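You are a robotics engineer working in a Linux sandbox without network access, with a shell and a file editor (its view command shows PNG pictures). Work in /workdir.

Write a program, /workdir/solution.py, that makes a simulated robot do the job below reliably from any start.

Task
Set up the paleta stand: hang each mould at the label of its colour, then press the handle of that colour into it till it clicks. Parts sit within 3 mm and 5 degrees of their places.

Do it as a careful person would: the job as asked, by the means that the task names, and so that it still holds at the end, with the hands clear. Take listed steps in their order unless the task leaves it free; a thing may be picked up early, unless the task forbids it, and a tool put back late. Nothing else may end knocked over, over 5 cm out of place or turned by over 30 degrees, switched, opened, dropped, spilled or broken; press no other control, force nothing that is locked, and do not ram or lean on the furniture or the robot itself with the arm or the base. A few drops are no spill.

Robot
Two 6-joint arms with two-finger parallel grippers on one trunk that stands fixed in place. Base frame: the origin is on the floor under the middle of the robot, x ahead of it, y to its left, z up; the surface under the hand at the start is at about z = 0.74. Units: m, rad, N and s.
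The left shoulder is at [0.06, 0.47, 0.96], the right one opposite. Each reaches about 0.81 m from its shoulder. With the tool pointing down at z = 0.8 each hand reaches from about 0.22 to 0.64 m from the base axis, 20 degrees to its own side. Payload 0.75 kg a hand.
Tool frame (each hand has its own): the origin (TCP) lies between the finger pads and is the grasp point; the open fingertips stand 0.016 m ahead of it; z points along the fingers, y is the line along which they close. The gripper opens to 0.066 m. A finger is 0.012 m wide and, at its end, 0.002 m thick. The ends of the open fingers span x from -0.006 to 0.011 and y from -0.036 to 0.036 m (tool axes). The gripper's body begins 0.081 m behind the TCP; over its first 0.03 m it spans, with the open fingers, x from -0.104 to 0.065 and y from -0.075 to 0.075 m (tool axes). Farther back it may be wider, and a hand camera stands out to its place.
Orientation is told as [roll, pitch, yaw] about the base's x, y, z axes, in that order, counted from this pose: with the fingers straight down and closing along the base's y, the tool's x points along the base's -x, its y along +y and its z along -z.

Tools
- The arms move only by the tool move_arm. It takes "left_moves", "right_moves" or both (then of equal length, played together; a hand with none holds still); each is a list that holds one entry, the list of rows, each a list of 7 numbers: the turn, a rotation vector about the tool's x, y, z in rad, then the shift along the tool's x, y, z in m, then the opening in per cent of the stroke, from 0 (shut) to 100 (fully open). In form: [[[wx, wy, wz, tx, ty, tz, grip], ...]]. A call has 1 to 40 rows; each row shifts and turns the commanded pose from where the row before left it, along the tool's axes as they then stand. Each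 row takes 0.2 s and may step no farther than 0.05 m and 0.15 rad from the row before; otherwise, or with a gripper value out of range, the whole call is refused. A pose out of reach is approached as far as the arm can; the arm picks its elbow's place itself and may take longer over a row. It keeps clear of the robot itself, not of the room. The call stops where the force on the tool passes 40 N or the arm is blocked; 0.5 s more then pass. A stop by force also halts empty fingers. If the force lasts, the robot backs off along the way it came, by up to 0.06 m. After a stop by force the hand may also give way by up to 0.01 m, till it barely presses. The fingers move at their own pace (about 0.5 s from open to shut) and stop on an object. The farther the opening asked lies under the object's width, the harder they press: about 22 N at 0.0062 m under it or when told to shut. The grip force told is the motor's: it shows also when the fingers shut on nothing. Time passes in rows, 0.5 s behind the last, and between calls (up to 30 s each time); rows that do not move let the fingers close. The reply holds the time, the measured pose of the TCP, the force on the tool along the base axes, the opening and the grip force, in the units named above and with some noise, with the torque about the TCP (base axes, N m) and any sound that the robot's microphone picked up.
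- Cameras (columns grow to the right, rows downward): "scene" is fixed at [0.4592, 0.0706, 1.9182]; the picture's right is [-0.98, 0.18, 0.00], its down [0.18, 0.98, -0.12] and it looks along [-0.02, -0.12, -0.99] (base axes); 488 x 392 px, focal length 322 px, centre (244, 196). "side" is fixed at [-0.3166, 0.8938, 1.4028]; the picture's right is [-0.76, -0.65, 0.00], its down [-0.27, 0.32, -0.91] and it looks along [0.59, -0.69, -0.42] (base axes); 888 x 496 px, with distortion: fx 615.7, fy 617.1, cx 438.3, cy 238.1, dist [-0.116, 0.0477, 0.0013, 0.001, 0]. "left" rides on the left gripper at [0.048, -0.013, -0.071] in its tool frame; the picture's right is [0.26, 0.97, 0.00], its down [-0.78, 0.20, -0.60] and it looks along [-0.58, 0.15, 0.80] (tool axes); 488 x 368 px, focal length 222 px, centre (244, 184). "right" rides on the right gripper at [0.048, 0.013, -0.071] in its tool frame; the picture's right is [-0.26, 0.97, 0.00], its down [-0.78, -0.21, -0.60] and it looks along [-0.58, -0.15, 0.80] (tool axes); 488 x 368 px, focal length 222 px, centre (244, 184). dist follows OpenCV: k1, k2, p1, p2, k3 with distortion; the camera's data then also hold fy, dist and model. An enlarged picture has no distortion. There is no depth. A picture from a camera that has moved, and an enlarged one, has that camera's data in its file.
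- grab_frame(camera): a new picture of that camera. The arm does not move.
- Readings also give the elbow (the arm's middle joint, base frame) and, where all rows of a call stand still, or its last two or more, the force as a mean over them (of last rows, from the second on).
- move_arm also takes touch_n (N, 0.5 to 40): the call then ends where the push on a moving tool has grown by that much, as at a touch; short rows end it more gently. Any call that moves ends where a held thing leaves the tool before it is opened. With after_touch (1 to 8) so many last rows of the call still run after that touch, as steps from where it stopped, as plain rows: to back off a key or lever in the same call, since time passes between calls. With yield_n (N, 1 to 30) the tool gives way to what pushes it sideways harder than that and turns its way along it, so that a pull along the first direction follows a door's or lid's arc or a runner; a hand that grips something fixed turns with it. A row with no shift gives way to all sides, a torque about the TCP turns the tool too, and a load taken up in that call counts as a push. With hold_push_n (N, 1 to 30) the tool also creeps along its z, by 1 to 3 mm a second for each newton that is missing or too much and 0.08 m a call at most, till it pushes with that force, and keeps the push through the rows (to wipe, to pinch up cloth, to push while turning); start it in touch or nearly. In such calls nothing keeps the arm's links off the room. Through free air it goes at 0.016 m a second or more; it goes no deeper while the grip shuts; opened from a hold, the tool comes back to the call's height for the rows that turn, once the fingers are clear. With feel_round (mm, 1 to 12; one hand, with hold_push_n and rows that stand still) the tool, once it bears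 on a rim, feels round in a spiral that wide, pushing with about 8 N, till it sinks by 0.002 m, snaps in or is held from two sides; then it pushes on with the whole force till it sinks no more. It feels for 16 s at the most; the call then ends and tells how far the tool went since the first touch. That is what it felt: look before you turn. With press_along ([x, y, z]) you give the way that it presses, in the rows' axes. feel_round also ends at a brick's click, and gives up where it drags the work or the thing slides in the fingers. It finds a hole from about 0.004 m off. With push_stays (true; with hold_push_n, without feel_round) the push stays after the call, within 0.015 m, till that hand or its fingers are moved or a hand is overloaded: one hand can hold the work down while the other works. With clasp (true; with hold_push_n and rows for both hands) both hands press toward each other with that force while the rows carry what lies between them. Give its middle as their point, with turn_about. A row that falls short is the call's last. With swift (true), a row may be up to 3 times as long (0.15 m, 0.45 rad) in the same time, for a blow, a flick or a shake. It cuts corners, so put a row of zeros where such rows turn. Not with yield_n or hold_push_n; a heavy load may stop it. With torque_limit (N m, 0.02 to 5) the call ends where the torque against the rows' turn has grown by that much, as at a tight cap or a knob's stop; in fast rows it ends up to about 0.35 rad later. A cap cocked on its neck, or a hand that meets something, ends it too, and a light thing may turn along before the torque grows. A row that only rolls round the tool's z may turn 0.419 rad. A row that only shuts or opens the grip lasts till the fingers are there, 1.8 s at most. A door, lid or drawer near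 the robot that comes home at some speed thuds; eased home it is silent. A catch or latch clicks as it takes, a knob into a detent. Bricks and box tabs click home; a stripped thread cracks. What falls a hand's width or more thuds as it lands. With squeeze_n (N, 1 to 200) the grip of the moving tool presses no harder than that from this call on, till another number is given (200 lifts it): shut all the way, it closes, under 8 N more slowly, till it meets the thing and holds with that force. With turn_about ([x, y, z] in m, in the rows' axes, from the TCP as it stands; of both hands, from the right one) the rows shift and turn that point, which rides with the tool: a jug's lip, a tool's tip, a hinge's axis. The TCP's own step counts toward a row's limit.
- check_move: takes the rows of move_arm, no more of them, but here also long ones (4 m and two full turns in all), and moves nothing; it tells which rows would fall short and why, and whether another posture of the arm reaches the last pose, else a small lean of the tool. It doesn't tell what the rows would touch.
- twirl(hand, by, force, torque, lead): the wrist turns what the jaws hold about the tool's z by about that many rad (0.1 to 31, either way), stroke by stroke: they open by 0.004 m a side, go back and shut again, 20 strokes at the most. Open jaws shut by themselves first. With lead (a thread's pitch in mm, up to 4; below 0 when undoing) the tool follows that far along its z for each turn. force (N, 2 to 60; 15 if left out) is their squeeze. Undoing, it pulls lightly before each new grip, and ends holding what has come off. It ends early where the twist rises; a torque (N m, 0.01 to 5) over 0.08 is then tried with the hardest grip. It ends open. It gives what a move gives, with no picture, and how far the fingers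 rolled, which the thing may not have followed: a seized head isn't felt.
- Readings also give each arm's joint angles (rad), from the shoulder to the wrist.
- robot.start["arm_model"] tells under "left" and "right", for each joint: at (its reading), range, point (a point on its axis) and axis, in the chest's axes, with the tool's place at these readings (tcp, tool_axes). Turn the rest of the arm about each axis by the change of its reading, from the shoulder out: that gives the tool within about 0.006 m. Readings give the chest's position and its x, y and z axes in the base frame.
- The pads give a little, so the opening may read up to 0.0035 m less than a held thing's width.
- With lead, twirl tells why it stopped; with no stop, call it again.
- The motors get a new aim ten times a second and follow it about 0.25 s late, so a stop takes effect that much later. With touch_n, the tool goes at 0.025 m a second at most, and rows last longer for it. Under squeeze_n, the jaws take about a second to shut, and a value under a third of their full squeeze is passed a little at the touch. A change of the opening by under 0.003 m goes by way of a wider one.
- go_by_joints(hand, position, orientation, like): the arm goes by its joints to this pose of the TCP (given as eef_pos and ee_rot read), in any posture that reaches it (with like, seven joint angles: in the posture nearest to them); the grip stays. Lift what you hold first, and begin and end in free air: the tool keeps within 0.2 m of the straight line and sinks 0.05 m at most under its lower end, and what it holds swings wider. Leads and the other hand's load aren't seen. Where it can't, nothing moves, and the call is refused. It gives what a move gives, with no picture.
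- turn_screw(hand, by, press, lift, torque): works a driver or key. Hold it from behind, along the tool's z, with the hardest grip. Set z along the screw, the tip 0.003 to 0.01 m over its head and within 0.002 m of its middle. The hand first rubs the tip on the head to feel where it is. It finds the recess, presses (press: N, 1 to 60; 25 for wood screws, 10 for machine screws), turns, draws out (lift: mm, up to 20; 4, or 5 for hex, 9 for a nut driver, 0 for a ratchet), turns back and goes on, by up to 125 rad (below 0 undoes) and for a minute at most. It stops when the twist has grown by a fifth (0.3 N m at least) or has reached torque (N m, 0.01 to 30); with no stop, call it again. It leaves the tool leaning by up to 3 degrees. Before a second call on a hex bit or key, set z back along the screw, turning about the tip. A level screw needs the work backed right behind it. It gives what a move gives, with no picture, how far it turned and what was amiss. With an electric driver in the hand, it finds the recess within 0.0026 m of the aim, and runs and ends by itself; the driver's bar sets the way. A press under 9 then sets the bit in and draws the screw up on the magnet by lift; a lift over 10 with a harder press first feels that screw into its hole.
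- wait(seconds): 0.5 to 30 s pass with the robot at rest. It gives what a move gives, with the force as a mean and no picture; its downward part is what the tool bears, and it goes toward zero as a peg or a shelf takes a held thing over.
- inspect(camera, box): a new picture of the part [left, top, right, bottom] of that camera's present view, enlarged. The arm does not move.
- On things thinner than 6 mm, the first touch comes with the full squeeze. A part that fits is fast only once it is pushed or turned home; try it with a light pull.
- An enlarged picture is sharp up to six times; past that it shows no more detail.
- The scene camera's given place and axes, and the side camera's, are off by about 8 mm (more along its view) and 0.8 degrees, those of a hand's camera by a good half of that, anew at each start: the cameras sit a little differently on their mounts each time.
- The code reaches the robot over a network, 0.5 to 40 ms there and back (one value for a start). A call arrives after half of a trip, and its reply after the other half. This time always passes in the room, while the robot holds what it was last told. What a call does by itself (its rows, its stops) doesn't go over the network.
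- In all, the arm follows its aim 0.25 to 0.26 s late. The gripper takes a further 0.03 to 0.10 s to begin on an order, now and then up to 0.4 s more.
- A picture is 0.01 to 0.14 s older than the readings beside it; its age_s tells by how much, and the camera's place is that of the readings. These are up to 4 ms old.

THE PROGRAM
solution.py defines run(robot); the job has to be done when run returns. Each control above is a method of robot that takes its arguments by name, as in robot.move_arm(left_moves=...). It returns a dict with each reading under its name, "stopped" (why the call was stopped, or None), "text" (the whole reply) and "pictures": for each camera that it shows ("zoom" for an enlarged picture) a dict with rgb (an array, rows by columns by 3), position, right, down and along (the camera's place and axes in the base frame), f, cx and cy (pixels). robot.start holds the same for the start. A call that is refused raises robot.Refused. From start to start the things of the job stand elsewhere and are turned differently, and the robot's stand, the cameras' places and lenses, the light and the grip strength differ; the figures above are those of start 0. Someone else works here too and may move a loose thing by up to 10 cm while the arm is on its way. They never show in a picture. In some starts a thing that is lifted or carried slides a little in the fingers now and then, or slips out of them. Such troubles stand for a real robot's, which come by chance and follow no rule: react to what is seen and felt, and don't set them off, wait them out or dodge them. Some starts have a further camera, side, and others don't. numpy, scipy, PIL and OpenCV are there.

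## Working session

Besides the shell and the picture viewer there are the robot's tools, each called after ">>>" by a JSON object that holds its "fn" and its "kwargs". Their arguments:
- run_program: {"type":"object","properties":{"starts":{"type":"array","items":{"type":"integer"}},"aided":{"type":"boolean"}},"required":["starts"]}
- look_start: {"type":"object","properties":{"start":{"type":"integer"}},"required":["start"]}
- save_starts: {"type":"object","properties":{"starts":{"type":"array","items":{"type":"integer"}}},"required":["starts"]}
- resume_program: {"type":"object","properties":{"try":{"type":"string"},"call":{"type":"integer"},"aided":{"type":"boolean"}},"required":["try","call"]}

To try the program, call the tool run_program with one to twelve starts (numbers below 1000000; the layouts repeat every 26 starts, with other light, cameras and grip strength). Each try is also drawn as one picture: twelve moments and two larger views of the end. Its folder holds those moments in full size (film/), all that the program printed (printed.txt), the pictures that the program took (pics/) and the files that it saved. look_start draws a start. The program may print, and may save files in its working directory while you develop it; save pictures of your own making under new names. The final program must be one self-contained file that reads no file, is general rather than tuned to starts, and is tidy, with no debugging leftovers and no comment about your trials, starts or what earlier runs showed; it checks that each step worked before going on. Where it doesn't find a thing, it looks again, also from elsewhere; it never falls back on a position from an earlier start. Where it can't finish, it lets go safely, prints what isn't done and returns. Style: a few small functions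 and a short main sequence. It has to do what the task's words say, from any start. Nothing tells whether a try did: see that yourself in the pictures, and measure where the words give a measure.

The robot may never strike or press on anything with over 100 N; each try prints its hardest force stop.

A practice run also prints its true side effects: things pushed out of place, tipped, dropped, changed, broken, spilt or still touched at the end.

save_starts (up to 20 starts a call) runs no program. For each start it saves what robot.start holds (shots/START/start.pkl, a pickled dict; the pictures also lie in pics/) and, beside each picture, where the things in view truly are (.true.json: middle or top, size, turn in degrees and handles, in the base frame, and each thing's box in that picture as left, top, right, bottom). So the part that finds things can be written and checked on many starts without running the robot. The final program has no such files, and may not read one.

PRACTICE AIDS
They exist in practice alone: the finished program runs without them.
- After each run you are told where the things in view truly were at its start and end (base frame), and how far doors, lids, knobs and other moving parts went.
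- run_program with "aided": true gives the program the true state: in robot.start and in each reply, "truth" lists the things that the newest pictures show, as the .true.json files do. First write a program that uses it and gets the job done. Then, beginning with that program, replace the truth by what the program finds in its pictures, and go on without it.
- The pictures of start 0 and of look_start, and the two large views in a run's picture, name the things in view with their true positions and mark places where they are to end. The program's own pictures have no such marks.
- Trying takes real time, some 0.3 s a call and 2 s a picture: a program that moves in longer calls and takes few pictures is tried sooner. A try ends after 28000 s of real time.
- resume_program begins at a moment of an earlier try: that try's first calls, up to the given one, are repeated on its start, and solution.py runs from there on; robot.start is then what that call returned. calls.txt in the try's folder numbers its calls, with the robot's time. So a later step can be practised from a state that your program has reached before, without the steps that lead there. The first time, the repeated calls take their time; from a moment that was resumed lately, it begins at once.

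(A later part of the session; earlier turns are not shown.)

```bash
cd /workdir; sed -n 1,620p solution.py
```

```text
import collections
import contextlib
import functools
import itertools

import cv2
import numpy as np
from scipy.linalg import block_diag
from scipy.spatial import ConvexHull
from scipy.spatial.transform import Rotation

inv, norm, rad = np.linalg.inv, np.linalg.norm, np.radians
MM = 0.001
X, Y, Z = np.eye(3)
TABLE, TABLE_LENGTH, WOOD = 0.74, 1.2, np.array([1.255, 1, 0.68])
COLOURS = ("green", "pink", "yellow", "white")


# ---------------------------------------------------------------- poses

def shift(*p):
    pose = np.eye(4)
    pose[:3, 3] = p
    return pose


def turn(vector):
    pose = np.eye(4)
    pose[:3, :3] = cv2.Rodrigues(np.asarray(vector, float))[0]
    return pose


def frame(x, y, z, origin):
    pose = np.eye(4)
    pose[:3] = np.column_stack([x, y, z, origin])
    return pose


def apply(pose, points):
    return points @ np.swapaxes(pose[..., :3, :3], -1, -2) + pose[..., None, :3, 3].reshape(
        pose.shape[:-2] + (1,) * (np.ndim(points) > 1) + (3,))


def unit(v):
    return v / np.maximum(norm(v, axis=-1, keepdims=True), 1e-12)


def gap(a, b):
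    """Turn and shift, along the base axes, that lead from pose a to pose b."""
    return np.r_[Rotation.from_matrix(b[:3, :3] @ a[:3, :3].T).as_rotvec(), b[:3, 3] - a[:3, 3]]


def nudged(pose, step):
    """The pose turned about its own origin and shifted, along the base axes."""
    out = turn(step[:3]) @ pose
    out[:3, 3] = pose[:3, 3] + step[3:]
    return out


def lever(pivot, point):
    """The matrix that turns a turn and shift at pivot into the same motion at point."""
    return np.block([[np.eye(3), np.zeros((3, 3))], [np.cross(np.eye(3), point - pivot).T, np.eye(3)]])


def spread(degrees, millimetres, axes=np.eye(4), point=None):
    """The covariance of turns and shifts of these sizes about and along the axes of a pose, felt at a point."""
    root = np.kron(np.eye(2), axes[:3, :3]) * np.r_[np.ones(3) * rad(degrees), np.ones(3) * MM * millimetres]
    root = root if point is None else lever(axes[:3, 3], point) @ root
    return root @ root.T


# ---------------------------------------------------------------- shapes

def ring(z, half_x, half_y, radius=0.0, x=0.0, y=0.0):
    """Outline of a level rectangle with round corners; sizes in mm, points in m."""
    points = []
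    for k, (sx, sy) in enumerate(((1, 1), (-1, 1), (-1, -1), (1, -1))):
        for a in rad(90 * k + np.arange(0, 91, 30)) if radius else [0]:
            points.append([x + sx * (half_x - radius) + radius * np.cos(a),
                           y + sy * (half_y - radius) + radius * np.sin(a), z])
    return np.array(points) * MM


def loft(*rings):
    return np.vstack([ring(*r) for r in rings])


def block(x0, x1, y0, y1, z0, z1):
    return np.array([[x, y, z] for x in (x0, x1) for y in (y0, y1) for z in (z0, z1)]) * MM


class Shape:
    """Convex solids and level outlines (points, colour), with points spread along all their edges.

    Outlines inside a solid show through its throats, which are level rings.
    """

    def __init__(self, solids, outlines=(), spacing=3 * MM, throats=()):
        self.planes, self.throats, edges = [], throats, []
        for points in solids:
            hull = ConvexHull(points)
            self.planes.append(np.unique(hull.equations.round(6), axis=0))
            for face, others in enumerate(hull.neighbors):
                for k, other in enumerate(others):
                    n1, n2 = hull.equations[[face, other], :3]
                    if face < other and n1 @ n2 < 0.99999:
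                        edges.append((*points[np.delete(hull.simplices[face], k)], n1, n2, unit(n1 + n2), -1))
        for tag, (points, _) in enumerate(outlines):
            for a, b in zip(points, np.roll(points, -1, axis=0)):
                edges.append((a, b, Z, Z, unit(np.cross(b - a, Z)), tag))
        rows = []
        for a, b, n1, n2, outward, tag in edges:
            count = int(np.ceil(norm(b - a) / spacing))
            rows += [[*(a + (b - a) * (i + 0.5) / count), *unit(b - a), *n1, *n2, *outward,
                      norm(b - a) / count / spacing, tag] for i in range(count)]
        rows = np.array(rows)
        touched = sum((rows[:, :3] @ p[:, :3].T + p[:, 3]).max(1) < 0.1 * MM for p in self.planes)
        rows = rows[touched < 2]
        self.points, self.tangent, self.n1, self.n2, self.outward = np.split(rows[:, :15], 5, axis=1)
        self.weight, self.tag = rows[:, 15], rows[:, 16].astype(int)
        self.solids, self.outlines, self.corners = solids, outlines, np.vstack(solids)
        self.centre = (self.corners.min(0) + self.corners.max(0)) / 2
        self.radius = norm(self.corners - self.centre, axis=1).max()
        self.boxes = [((p.max(0) + p.min(0)) / 2, (p.max(0) - p.min(0)) / 2) for p in solids]

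    def first_hit(self, eye, points, grow=0.0):
        """Where the rays from eye first meet the shape: 1 is at the points, inf is never."""
        first = np.full(len(points), np.inf)
        for planes in self.planes:
            slope = (points - eye) @ planes[:, :3].T
            t = -(planes[:, :3] @ eye + planes[:, 3] - grow) / np.where(slope == 0, 1e-12, slope)
            enter, leave = np.where(slope < 0, t, 0).max(1), np.where(slope >= 0, t, np.inf).min(1)
            first = np.where(enter < leave, np.minimum(first, enter), first)
        return first

    def shows_inside(self, eye, points):
        seen = np.full(len(points), bool(self.throats))
        for corner in (throat.max(0) for throat in self.throats):
            there = points + (eye - points) * (corner[2] - points[:, 2:]) / (eye[2] - points[:, 2:])
            seen &= (abs(there) < corner - 0.5 * MM)[:, :2].all(1) | (points[:, 2] >= corner[2])
        return seen

    def distance(self, points):
        """Each point's distance from the boxes round the solids, below 0 inside."""
        least = np.inf
        for middle, half in self.boxes:
            beyond = abs(points - middle).T - half[:, None]
            least = np.minimum(least, np.sqrt(np.square(beyond.clip(0)).sum(0)) + beyond.max(0).clip(None, 0))
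        return least


def skin(solid, spacing):
    """Points spread over the faces of a convex solid, about that far apart."""
    shares = np.array([[i, j, 24 - i - j] for i in range(25) for j in range(25 - i)]) / 24
    points = np.vstack([solid, *(shares @ solid[ConvexHull(solid).simplices])])
    kept, away = [], np.full(len(points), np.inf)
    while away.max() > spacing * 0.7:
        corner = away[:len(solid)].max() > spacing * 0.35
        kept.append(points[(away[:len(solid)] if corner else away).argmax()])
        away = np.minimum(away, norm(points - kept[-1], axis=1))
    return np.array(kept)


# ---------------------------------------------------------------- the things of the job, in mm

SLOTS = dict(zip(COLOURS, (-105, -35, 35, 105)))
STAND_TOP, COLLAR = 78, 22
SEATS = {colour: shift(x * MM, 0, (STAND_TOP + COLLAR) * MM) for colour, x in SLOTS.items()}

MOULD = Shape([loft((0, 28, 15.5, 4.5), (-COLLAR, 28, 15.5, 4.5)), loft((-21, 24.05, 11.55, 4.5), (-88, 21, 8.3, 4.9))],
              [(ring(*size), None) for size in ((-1.5, 24.8, 12.3, 4.8), (-19.3, 24.7, 12.3, 4.3), (-81.7, 18.5, 5.6, 4.8))],
              throats=[ring(0, 27, 14.5), ring(-1.6, 24.8, 12.3), ring(-20, 21.8, 9.6)])
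HANDLE = Shape([loft((3, 28, 15.5, 4.8), (0, 28, 15.5, 4.8)),
                loft((1, 24.6, 12.55, 6), (-4.3, 24.6, 12.55, 6), (-5.9, 23.4, 11.1, 5)),
                loft((-5, 7, 2.15, 1.7), (-60, 7, 2.15, 1.7), (-66, 4, 1.4, 1.2)),
                loft((2, 8.55, 4.2, 3), (20.05, 8.55, 4.2, 3)),
                loft((20, 8.55, 4.2, 3), (30, 12, 4.7, 4), (43, 12, 4.7, 4), (47, 9, 3.7, 3))], spacing=2.5 * MM)
CLOSE_UP = {MOULD: MOULD, HANDLE: Shape(HANDLE.solids, [(ring(47, 9, 3.7, 3), None)], 2.5 * MM)}
STAND = Shape([block(-150, 150, -45, 30, STAND_TOP - 2.5, STAND_TOP), block(-150, 150, -45, 45, 0, 2.5),
               block(-150, -148, -44, 29, 3, STAND_TOP - 3), block(148, 150, -44, 29, 3, STAND_TOP - 3)],
              [(ring(STAND_TOP, 25, 12.2, 4, x), None) for x in SLOTS.values()]
              + [(ring(STAND_TOP, 28, 10, 0, x, -30.3), colour) for colour, x in SLOTS.items()], 4 * MM)
HOLDER = Shape([block(-100, 100, -75, 75, 0, 10), block(-85, 85, 22, 62, 10.2, 80), block(-85, 85, -62, -22, 10.2, 80)],
               [(ring(10, 99.8, 74.8), "teal")], 5 * MM)
BOARD = Shape([block(-145, 145, -70, 70, 0, 10)], [(ring(10, 144.8, 69.8), "teal")], 5 * MM)
LEAFLET = Shape([block(-210, 210, 0, 297, -3, 0)], spacing=10 * MM)

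FINGERTIP = np.array([3.3, 0, 16]) * MM
FINGER = [loft((15.9, 4.9, 0.77, 0, 3.35, 0.89), (-30, 17.7, 8.7, 0, -0.3, 13.3)),
          loft((-29, 17.5, 8.5, 0, 0, 13), (-48, 27, 11, 0, 0, 16.5), (-71, 22, 11, 0, 0, 17))]
GRIPPER_BODY = [block(-22, 22, -75, 75, -99, -71), block(-32, 32, -50, 50, -99, -81), block(30, 65, -27, 27, -90, -66),
                block(-122, -40, -26, 26, -138, -90), block(-43, 25, -25, 25, -135, -83)]
FINGERS = [Shape([solid * [1, side, 1] for solid in FINGER]) for side in (1, -1)]
GRIPPER = Shape(GRIPPER_BODY, spacing=1)
UPPER_ARM, LOWER_ARM = (Shape([block(-45, ahead, -50, 50, -40, far)], spacing=1) for ahead, far in ((100, 340), (45, 380)))


# ---------------------------------------------------------------- seeing

def ramp(value, low, high):
    return np.clip((value - low) / (high - low), 0, 1)


class View:
    """A picture and its camera's pose, with the things (shape, pose) that may hide the one sought or look alike."""

    def __init__(self, picture, pose=None, gains=1):
        self.pose = camera_pose(picture) if pose is None else pose
        self.f, self.centre = picture["f"], np.array([picture["cx"], picture["cy"]]) - 0.5
        self.rgb = cv2.GaussianBlur(np.float32(picture["rgb"] / 255 * gains).clip(0, 1), (0, 0), 0.7)
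        self.size = np.array(self.rgb.shape[1::-1])
        self.hiders, self.alike, self.masks = [], [], {}

    def mask(self, colour):
        """How much each pixel looks like that colour, from 0 to 1."""
        if colour not in self.masks:
            h, s, v = cv2.split(cv2.cvtColor(self.rgb, cv2.COLOR_RGB2HSV))

            def hue(middle, half, soft):
                return ramp(abs((h - middle + 180) % 360 - 180), half + soft, half)

            self.masks[colour] = {
                "green": lambda: hue(108, 22, 14) * ramp(s, 0.2, 0.35) * ramp(v, 0.06, 0.12),
                "pink": lambda: hue(336, 22, 14) * ramp(s, 0.12, 0.22) * ramp(v, 0.1, 0.18),
                "yellow": lambda: hue(51, 9, 5) * ramp(s + (h - 45) * 0.025 + 0.25 * ramp(v, 0.85, 0.97), 0.5, 0.62)
                * ramp(s, 0.2, 0.3) * ramp(v, 0.12, 0.2),
                "white": lambda: ramp(s, 0.3, 0.17) * ramp(v, 0.22, 0.34) * (1 - self.mask("teal")),
                "teal": lambda: hue(165, 30, 18) * ramp(s, 0.09, 0.16) * ramp(v, 0.1, 0.18),
                "black": lambda: ramp(v, 0.36, 0.24),
            }[colour]().astype(np.float32)
        return self.masks[colour]

    def project(self, points):
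        local = apply(inv(self.pose), points)
        return local[..., :2] / np.maximum(local[..., 2:], 1e-4) * self.f + self.centre

    def inside(self, pixels, margin=2):
        return ((pixels > margin) & (pixels < self.size - 1 - margin)).all(-1)

    def on_level(self, pixels, z):
        """Where the rays through these pixels meet the level plane at height z."""
        local = (np.asarray(pixels, float) - self.centre) / self.f
        ray = local @ self.pose[:3, :2].T + self.pose[:3, 2]
        return self.pose[:3, 3] + ray * (z - self.pose[2, 3]) / ray[..., 2:]

    def hidden(self, points, grow=1 * MM):
        hidden, eye = np.zeros(len(points), bool), self.pose[:3, 3]
        rays = unit(points - eye)
        for shape, pose in self.hiders:
            near = norm(np.cross(rays, apply(pose, shape.centre) - eye), axis=1) < shape.radius + grow
            if near.any():
                back = inv(pose)
                hidden[near] |= shape.first_hit(apply(back, eye), apply(back, points[near]), grow) < 0.995
        return hidden


def camera_pose(picture):
    return frame(*(picture[k] for k in ("right", "down", "along", "position")))


def sample(image, pixels):
    pixels = pixels.astype(np.float32)
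    return cv2.remap(image, pixels[..., 0], pixels[..., 1], cv2.INTER_LINEAR, borderMode=cv2.BORDER_REPLICATE)


def colour_gains(picture):
    """The gains of red, green and blue that take out a camera's colour cast, judged by the table's wood."""
    view = View(picture)
    pixels = view.project(np.stack(np.meshgrid(np.arange(0.33, 0.7, 0.005), np.arange(-0.55, 0.35, 0.01), TABLE), -1)[:, :, 0])
    rgb = sample(view.rgb, pixels)[view.inside(pixels)]
    rgb = rgb[(rgb.min(1) > 0.15) & (rgb.max(1) < 0.95)]
    warm = rgb[np.argsort(rgb[:, 0] / rgb[:, 2])[len(rgb) // 2:]]
    return (WOOD / np.median(warm / warm[:, 1:2], axis=0)).clip(0.8, 1.25) if len(warm) > 50 else 1


def visible_edges(view, shape, pose):
    """Which edge points show in the view, a sideways step from each, and which of them are silhouette."""
    eye = apply(inv(pose), view.pose[:3, 3])
    ray = unit(shape.points - eye)
    f1, f2 = (shape.n1 * ray).sum(1), (shape.n2 * ray).sum(1)
    rim = f1 * f2 < 0
    crease = (np.maximum(f1, f2) < -0.15) & (((shape.n1 * shape.n2).sum(1) < 0.3) | (shape.tag >= 0))
    index = np.flatnonzero(rim | crease)
    side = np.cross(ray[index], shape.tangent[index])
    slant = norm(side, axis=1)
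    side = unit(side) * np.sign((side * shape.outward[index]).sum(1))[:, None]
    points = shape.points[index]
    world = apply(pose, points)
    keep = (shape.first_hit(eye, points, -0.3 * MM) > 1) | ((shape.tag[index] >= 0) & shape.shows_inside(eye, points))
    keep &= view.inside(view.project(world)) & (slant > 0.25)
    keep[keep] = ~view.hidden(world[keep])
    index, side = index[keep], side[keep]
    outer = rim[index] & np.isinf(shape.first_hit(eye, points[keep] + side * 1.2 * MM))
    return index, side, outer, shape.weight[index] * slant[keep]


def edge_marks(view, pixels, normal, tints, reach):
    """The four plainest edges across each of these outline pixels: how far off, how trusted, and what they count.

    An edge at which the pixel's own colour ends is trusted most; one without that colour counts less.
    """
    steps = np.arange(-reach - 3, reach + 4)
    line = pixels[:, None] + normal[:, None] * steps[:, None]
    rgb = np.sqrt(sample(view.rgb, line) + 0.02)
    slope = norm(rgb[:, 2:] - rgb[:, :-2], axis=2)
    trust = np.full((len(pixels), len(steps) - 6), 0.5)
    for tint in set(tints) - {None}:
        own = sample(view.mask(tint), line[tints == tint])
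        inner, outer = (own[:, :-6] + own[:, 1:-5]) / 2, (own[:, 5:-1] + own[:, 6:]) / 2
        ends = (inner - outer).clip(0)
        trust[tints == tint] = 0.3 + 0.3 * ends + 0.1 * inner if tint == "white" else np.maximum(ends, 0.08 + 0.12 * inner)
    before, here, after = slope[:, 1:-3], slope[:, 2:-2], slope[:, 3:-1]
< truncated lines 313-328 >
...head - pixels)[:, ::-1] * [1, -1]
    normal *= np.sign(((beside - pixels) * normal).sum(1))[:, None]
    due = outer | (shape.tag[index] >= 0)
    tints = np.where(due, np.array([tint for _, tint in shape.outlines] + [colour], object)[shape.tag[index]], None)
    for other, there in view.alike:
        tints[np.isfinite(other.first_hit(apply(inv(there), view.pose[:3, 3]), apply(inv(there), points)))] = None
    local = apply(inv(view.pose), points)
    pull = np.c_[normal, -(normal * local[:, :2]).sum(1) / local[:, 2]] * view.f / local[:, 2:] @ view.pose[:3, :3].T
    slope = np.c_[np.cross(points - apply(pose, shape.centre), pull), pull]
    return slope, *edge_marks(view, pixels, normal, tints, reach), weight, due


class Fit(collections.namedtuple("Fit", "pose doubt found due")):
    """A pose, the doubt that is left about it, how much of its outline was found, and how much should be visible."""

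    def share(self):
        return self.found / (self.due + 1)

    def score(self):
        return self.found - 0.8 * (self.due - self.found)


def tempered(found, centre, guess, doubt):
    """A fit counts for less against its guess the less of its outline was found."""
    learnt = inv(found.doubt) - inv(doubt)
    damping = inv(np.eye(6) + learnt @ spread(1.2, 1) * (0.2 + 5 * ramp(found.share(), 0.85, 0.5)) ** 2)
    left = inv(inv(doubt) + damping @ learnt)
    step = left @ damping @ inv(found.doubt) @ gap(guess @ centre, found.pose @ centre)
    return found._replace(pose=nudged(guess @ centre, step) @ inv(centre), doubt=(left + left.T) / 2)


def fit(view, shape, colour, guess, doubt, starts=60):
    """Moves the shape onto its edges in the view, from many starts within the covariance doubt round the guess.

    A seventh unknown is how far blur has swollen the outline.
    """
    centre, stiff = shift(*shape.centre), block_diag(inv(doubt), 0.35 ** -2)
    scatter = np.random.default_rng(0).standard_normal((starts, 7)) @ np.linalg.cholesky(inv(stiff)).T
    middle = guess @ centre
    unsure = norm(np.std(scatter[:, :6], axis=0) * np.repeat([shape.radius / 2, 1], 3))
    reach = int(np.clip(2 * unsure * view.f / norm(middle[:3, 3] - view.pose[:3, 3]), 16, 45))
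    for reach, count, blurs in ((reach, starts, (5, 3.5, 2.5, 1.7, 1.2)), (8, starts // 4, (3, 2, 1.4, 1)), (4, 1, (1.3, 1, 0.8))):
        slope, offsets, trust, counts, weight, due = outline(view, shape, middle @ inv(centre), colour, reach)
        slope, back, steps = np.c_[slope, due], np.r_[gap(middle, guess @ centre), 0], scatter[:max(count, 1)]
        size = np.sqrt(np.square(steps @ slope.T).sum(1) / (len(slope) + 1) + 1e-9)
        steps = steps * (np.linspace(0, 0.55 * reach, len(steps)) / size).clip(0, 4)[:, None]
        for blur in blurs:
            near = trust * np.exp(-0.5 * ((offsets - (steps @ slope.T)[..., None]) / blur) ** 2)
            target, best = (near ** 2 * offsets).sum(2) / ((near ** 2).sum(2) + 1e-12), near.max(2)
            weighed = slope.T * (best * weight)[:, None] / (1 + blur ** 2)
            left = inv(weighed @ slope + stiff)
            steps = (left @ (weighed @ target[..., None] + (stiff @ back)[:, None]))[..., 0]
        k = (best @ weight - 0.12 * (((steps - back) @ stiff) * (steps - back)).sum(1)).argmax()
        middle = nudged(middle, steps[k, :6])
    found = (counts * (abs(offsets - (slope @ steps[k])[:, None]) < 1.5)).max(1, initial=0)
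    return tempered(Fit(middle @ inv(centre), left[k, :6, :6], weight @ (found * due), weight @ due), centre, guess, doubt)


# ---------------------------------------------------------------- kinematics

SHOULDER = {"left": np.array([0.06, 0.47, 0.96]), "right": np.array([0.06, -0.47, 0.96])}
KINK, UPPER, FOREARM, HAND = 0.05955, 0.3, 0.3, 0.1997
AXES = (2, 1, 1, 2, 1, 2)
LINKS = ((0, 0, 0), (0, 0, 0), (KINK, 0, UPPER), (0, 0, FOREARM), (0, 0, 0), (0, 0, 0))
LIMITS = np.array([[-2.95, -1.7, 0.36, -2.95, -1.73, -2.95], [2.95, 1.13, 3.0, 2.95, 2.1, 2.95]])
SENSE = {"left": np.array([-1, 1, 1, -1, 1, -1]), "right": np.ones(6)}
FINGERS_DOWN = np.diag([-1.0, 1.0, -1.0])
OPEN, LEAST_OUTREACH = 0.066, 0.125
SAG = np.array([0, 56, 15, 100, 50, 0])
FRICTION, LOADED_FRICTION = np.array([2.7, 12, 7, 2, 4, 2]), np.array([0, 20, 0, 60, 0, 0])


def spin(axis, angle):
    """Poses that turn about the x, y or z axis (0, 1, 2) by these angles."""
    i, j = (axis + 1) % 3, (axis + 2) % 3
    poses = np.tile(np.eye(4), np.shape(angle) + (1, 1))
    poses[..., i, i] = poses[..., j, j] = np.cos(angle)
    poses[..., j, i], poses[..., i, j] = np.sin(angle), -np.sin(angle)
    return poses


def chain(side, joints):
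    """The frame of each joint, then that of the tool."""
    frames = [shift(*SHOULDER[side])]
    for k, (axis, link) in enumerate(zip(AXES, LINKS)):
        frames.append(frames[-1] @ shift(*link) @ spin(axis, joints[..., k]))
    return frames[1:] + [frames[-1] @ shift(0, 0, HAND)]


def jacobian(side, joints, point):
    """Turn and shift of a point that rides on the tool, for a turn of each joint."""
    frames = chain(side, joints)
    return np.array([np.r_[f[:3, a], np.cross(f[:3, a], point - f[:3, 3])] for f, a in zip(frames, AXES)]).T


def postures(side, poses):
    """The joint angles for these tool poses, with the wrist bent one way and the other; nan if out of reach."""
    wrist = poses[..., :3, 3] - HAND * poses[..., :3, 2] - SHOULDER[side]
    upper, kink = np.hypot(KINK, UPPER), np.arctan2(KINK, UPPER)
    cosine = ((wrist ** 2).sum(-1) - upper ** 2 - FOREARM ** 2) / (2 * upper * FOREARM)
    bend = np.arccos(np.where(abs(cosine) <= 1, cosine, np.nan))
    lean = np.arctan2(norm(wrist[..., :2], axis=-1), wrist[..., 2])
    q1, q3 = np.arctan2(wrist[..., 1], wrist[..., 0]), bend + kink
    q2 = lean - np.arctan2(FOREARM * np.sin(bend), upper + FOREARM * cosine) - kink
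    w = spin(1, -q2 - q3) @ spin(2, -q1) @ poses
    return np.stack([np.stack([q1, q2, q3, np.arctan2(s * w[..., 1, 2], s * w[..., 0, 2]),
                               s * np.arccos(np.clip(w[..., 2, 2], -1, 1)),
                               np.arctan2(s * w[..., 2, 1], -s * w[..., 2, 0])], -1) for s in (1, -1)])


def outreach(joints):
    """How far the wrist is from the upright axis of the shoulder. Near that axis the force reading runs wild."""
    lean, bend = joints[..., 1], joints[..., 2]
    return KINK * np.cos(lean) + UPPER * np.sin(lean) + FOREARM * np.sin(lean + bend)


def slack(side, joints, way):
    """How far from their aims weight and friction leave the joints, when they have turned this way (1 or -1)."""
    frames = chain(side, joints)
    weight = frames[-1][:3, 3] - 0.11 * frames[-1][:3, 2]
    lever = -jacobian(side, joints, weight)[5]
    return (lever * SAG - way * (FRICTION + abs(lever) * LOADED_FRICTION)) * 0.001


def miss(a, b, upward=0.7):
    """One number for how far apart two poses are, in metres; their height counts by the share upward."""
    return norm(gap(a, b) * [0.05, 0.05, 0.05, 1, 1, upward])


class Trouble(Exception):
    """A step did not go as it should."""


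class Arm:
    """One arm. Its offsets (of the six joints, then of its base) turn what it reads into where it truly is."""

    def __init__(self, robot, side):
        self.robot, self.side, self.opening = robot, side, OPEN
        self.offsets, self.way, self.bias = np.zeros(9), np.ones(6), np.zeros((2, 6))
        self.load = self.grip = self.width = self.aim = None
        self.deliveries, self.in_step, self.clicked, self.grounded = 0, False, False, False
        self.read(robot.start)
        self.looked_from = self.joints
        self.gains = colour_gains(robot.start["pictures"][side])
        self.told_mount = self.mount = inv(self.tool()) @ camera_pose(robot.start["pictures"][side])

    def told(self, name):
        return np.array(self.reply[f"{self.side}_{name}"])

    def read(self, reply):
        self.reply = reply
        self.clicked |= "snap" in reply.get("text", "")
        coarse = self.told("joint angles")[[0, 1, 3, 4, 5, 6]] * SENSE[self.side]
        axes = Rotation.from_euler("xyz", self.told("ee_rot")).as_matrix() @ FINGERS_DOWN
        fine = min(postures(self.side, frame(*axes.T, self.told("eef_pos"))), key=lambda joints: norm(joints - coarse))
        self.joints = fine if abs(fine - coarse).max() < 0.05 else coarse

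    def picture(self):
        return self.robot.grab_frame(camera=self.side)["pictures"][self.side]

    def frames(self, joints):
        return [shift(*self.offsets[6:]) @ f for f in chain(self.side, joints + self.offsets[:6])]

    def tool(self):
        return self.frames(self.joints)[-1]

    def camera(self):
        return self.tool() @ self.mount

    def fingers(self, tool):
        return [(shape, tool @ shift(*Y * side * self.told("opening") / 2)) for shape, side in zip(FINGERS, (1, -1))]

    def body(self):
        frames = self.frames(self.joints)
        return [(UPPER_ARM, frames[1]), (LOWER_ARM, frames[2]), (GRIPPER, frames[-1])]

    def motion(self, point):
        """How a change of the offsets moves a point that rides on the tool."""
        return np.c_[jacobian(self.side, self.joints + self.offsets[:6], point - self.offsets[6:]), np.eye(6)[:, 3:]]

    def correct(self, step):
        self.offsets += step

    def solve(self, poses):
        """Joint readings for these tool poses, with the wrist bent one way and the other; nan if there are none."""
        joints = postures(self.side, shift(*-self.offsets[6:]) @ poses) - self.offsets[:6]
        joints[~((joints > LIMITS[0]) & (joints < LIMITS[1])).all(-1)] = np.nan
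        return joints

    def at_ease(self):
        """The aims that hold the arm where it is without pressing on anything."""
        return self.joints - slack(self.side, self.joints, 0)

    def sync(self, joints):
        """Goes to joints close by, which makes the commanded pose known."""
        pose = chain(self.side, joints)[-1]
        self.read(self.robot.go_by_joints(
            hand=self.side, position=pose[:3, 3].tolist(), like=np.insert(joints * SENSE[self.side], 2, 0).tolist(),
            orientation=Rotation.from_matrix(pose[:3, :3] @ FINGERS_DOWN).as_euler("xyz").tolist()))
        self.aim, self.in_step = joints, True
        self.check_stop()

    def check_stop(self):
        if self.reply["stopped"]:
            self.aim, self.in_step = self.joints, False
            raise Trouble(f"the {self.side} arm was stopped: {self.reply['stopped']}")

    def rows(self, aim):
        """The rows that take the joints' aims straight to these. None ends with the wrist quite straight."""
        for count in itertools.count(1 + int(abs(aim - self.aim).max() / 0.2)):
            aims = np.linspace(self.aim, aim, count + 1)
            aims[1:, 4] = np.copysign(abs(aims[1:, 4]).clip(0.04), aims[1:, 4])
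            poses = chain(self.side, aims)[-1]
            steps = np.array([gap(np.eye(4), step) for step in inv(poses[:-1]) @ poses[1:]])
            if norm(steps[:, :3], axis=1).max() < 0.149 and norm(steps[:, 3:], axis=1).max() < 0.049:
                self.aim = aims[-1]
                return [[*step, 100 * self.opening / OPEN] for step in steps.tolist()]

    def send(self, aims):
        """Moves the joints' aims through these."""
        rows = [row for aim in aims for row in self.rows(aim)]
        for first in range(0, len(rows), 40):
            self.read(self.robot.move_arm(**{f"{self.side}_moves": [rows[first:first + 40]]}))
            self.check_stop()
            astray = first + 40 >= len(rows) and abs(self.joints - self.aim).max() > 0.5
            if astray or "as far as the arm can" in self.reply["text"]:
                self.sync(self.at_ease())
                raise Trouble(f"the {self.side} arm fell short")

    def set_opening(self, opening):
        self.opening = min(opening, OPEN)
        self.send([self.aim])

    def follow(self, path):
        """Moves the joints through a path, aiming past it by what weight and friction will take."""
        aims, last = [], self.joints
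        for joints in path:
            self.way = np.where(abs(joints - last) > 0.0015, np.sign(joints - last), self.way)
            aims.append(joints - slack(self.side, joints, self.way) - np.where(self.way > 0, *self.bias))
            last = joints
        self.send(aims)

    def swing(self, path):
        """Follows a long path, at whose end the friction is no longer what it was."""
        if not self.in_step:
            self.sync(self.at_ease())
        self.bias *= 0
        self.follow(path)

    def line(self, goal, step=0.015):
        """Joint readings along the straight way to this tool pose."""
        start = self.tool()
        whole = gap(start, goal)
        count = 1 + int(max(norm(whole[:3]) / 0.1, norm(whole[3:]) / step))
        poses = np.array([nudged(start, whole * (k + 1) / count) for k in range(count)])
        path = self.solve(poses)[int(self.joints[4] + self.offsets[4] < 0)]
        if not abs(np.diff([self.joints, *path], axis=0)).max() < 0.8:
            raise Trouble(f"the {self.side} arm has no straight way")
        return path

    def creep(self, goal):
        """Goes straight to a tool pose, bit by bit so as to stop early where something is in the way."""
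        for joints in self.line(goal, 0.013):
            aim, start = self.frames(joints)[-1], self.tool()
            self.follow([joints])
            lag = gap(self.tool(), aim)[3:] * [1, 1, 0.65] @ unit(gap(start, aim)[3:])
            self.grounded, short = self.told("ft_force")[2] > 12, miss(self.tool(), goal, 1) > 6 * MM
            if self.grounded:
                self.shift_by(2 * MM * Z)
            if lag > 7 * MM or self.grounded and short:
                raise Trouble(f"something is in the {self.side} hand's way")
            error = np.clip(self.joints - joints, -0.012, 0.012)
            self.bias = np.clip(self.bias + 0.7 * error * [self.way > 0, self.way < 0], -0.015, 0.015)

    def glide(self, goal, within, upward):
        """Creeps to a tool pose, and corrects till it is within that distance of it."""
        stops = []
        for _ in range(3):
            self.creep(goal)
            stops.append(self.tool())
            if self.grounded or miss(stops[-1], goal, upward) < within:
                return
        if miss(stops[-1], goal, 1) > 3.5 * MM and max(miss(stops[0], stop, 1) for stop in stops) < 1.5 * MM:
            raise Trouble(f"something holds the {self.side} hand back")

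    def feel_down(self, force):
        """Presses straight down, feeling round for the way in."""
        self.read(self.robot.move_arm(**{f"{self.side}_moves": [[[0] * 6 + [100 * self.opening / OPEN]] * 2]},
                                      hold_push_n=force, feel_round=5, press_along=(-self.tool()[2, :3]).tolist()))
        self.aim, self.in_step = self.joints, False

    def shift_by(self, vector, step=0.015):
        self.follow(self.line(shift(*vector) @ self.tool(), step))
```

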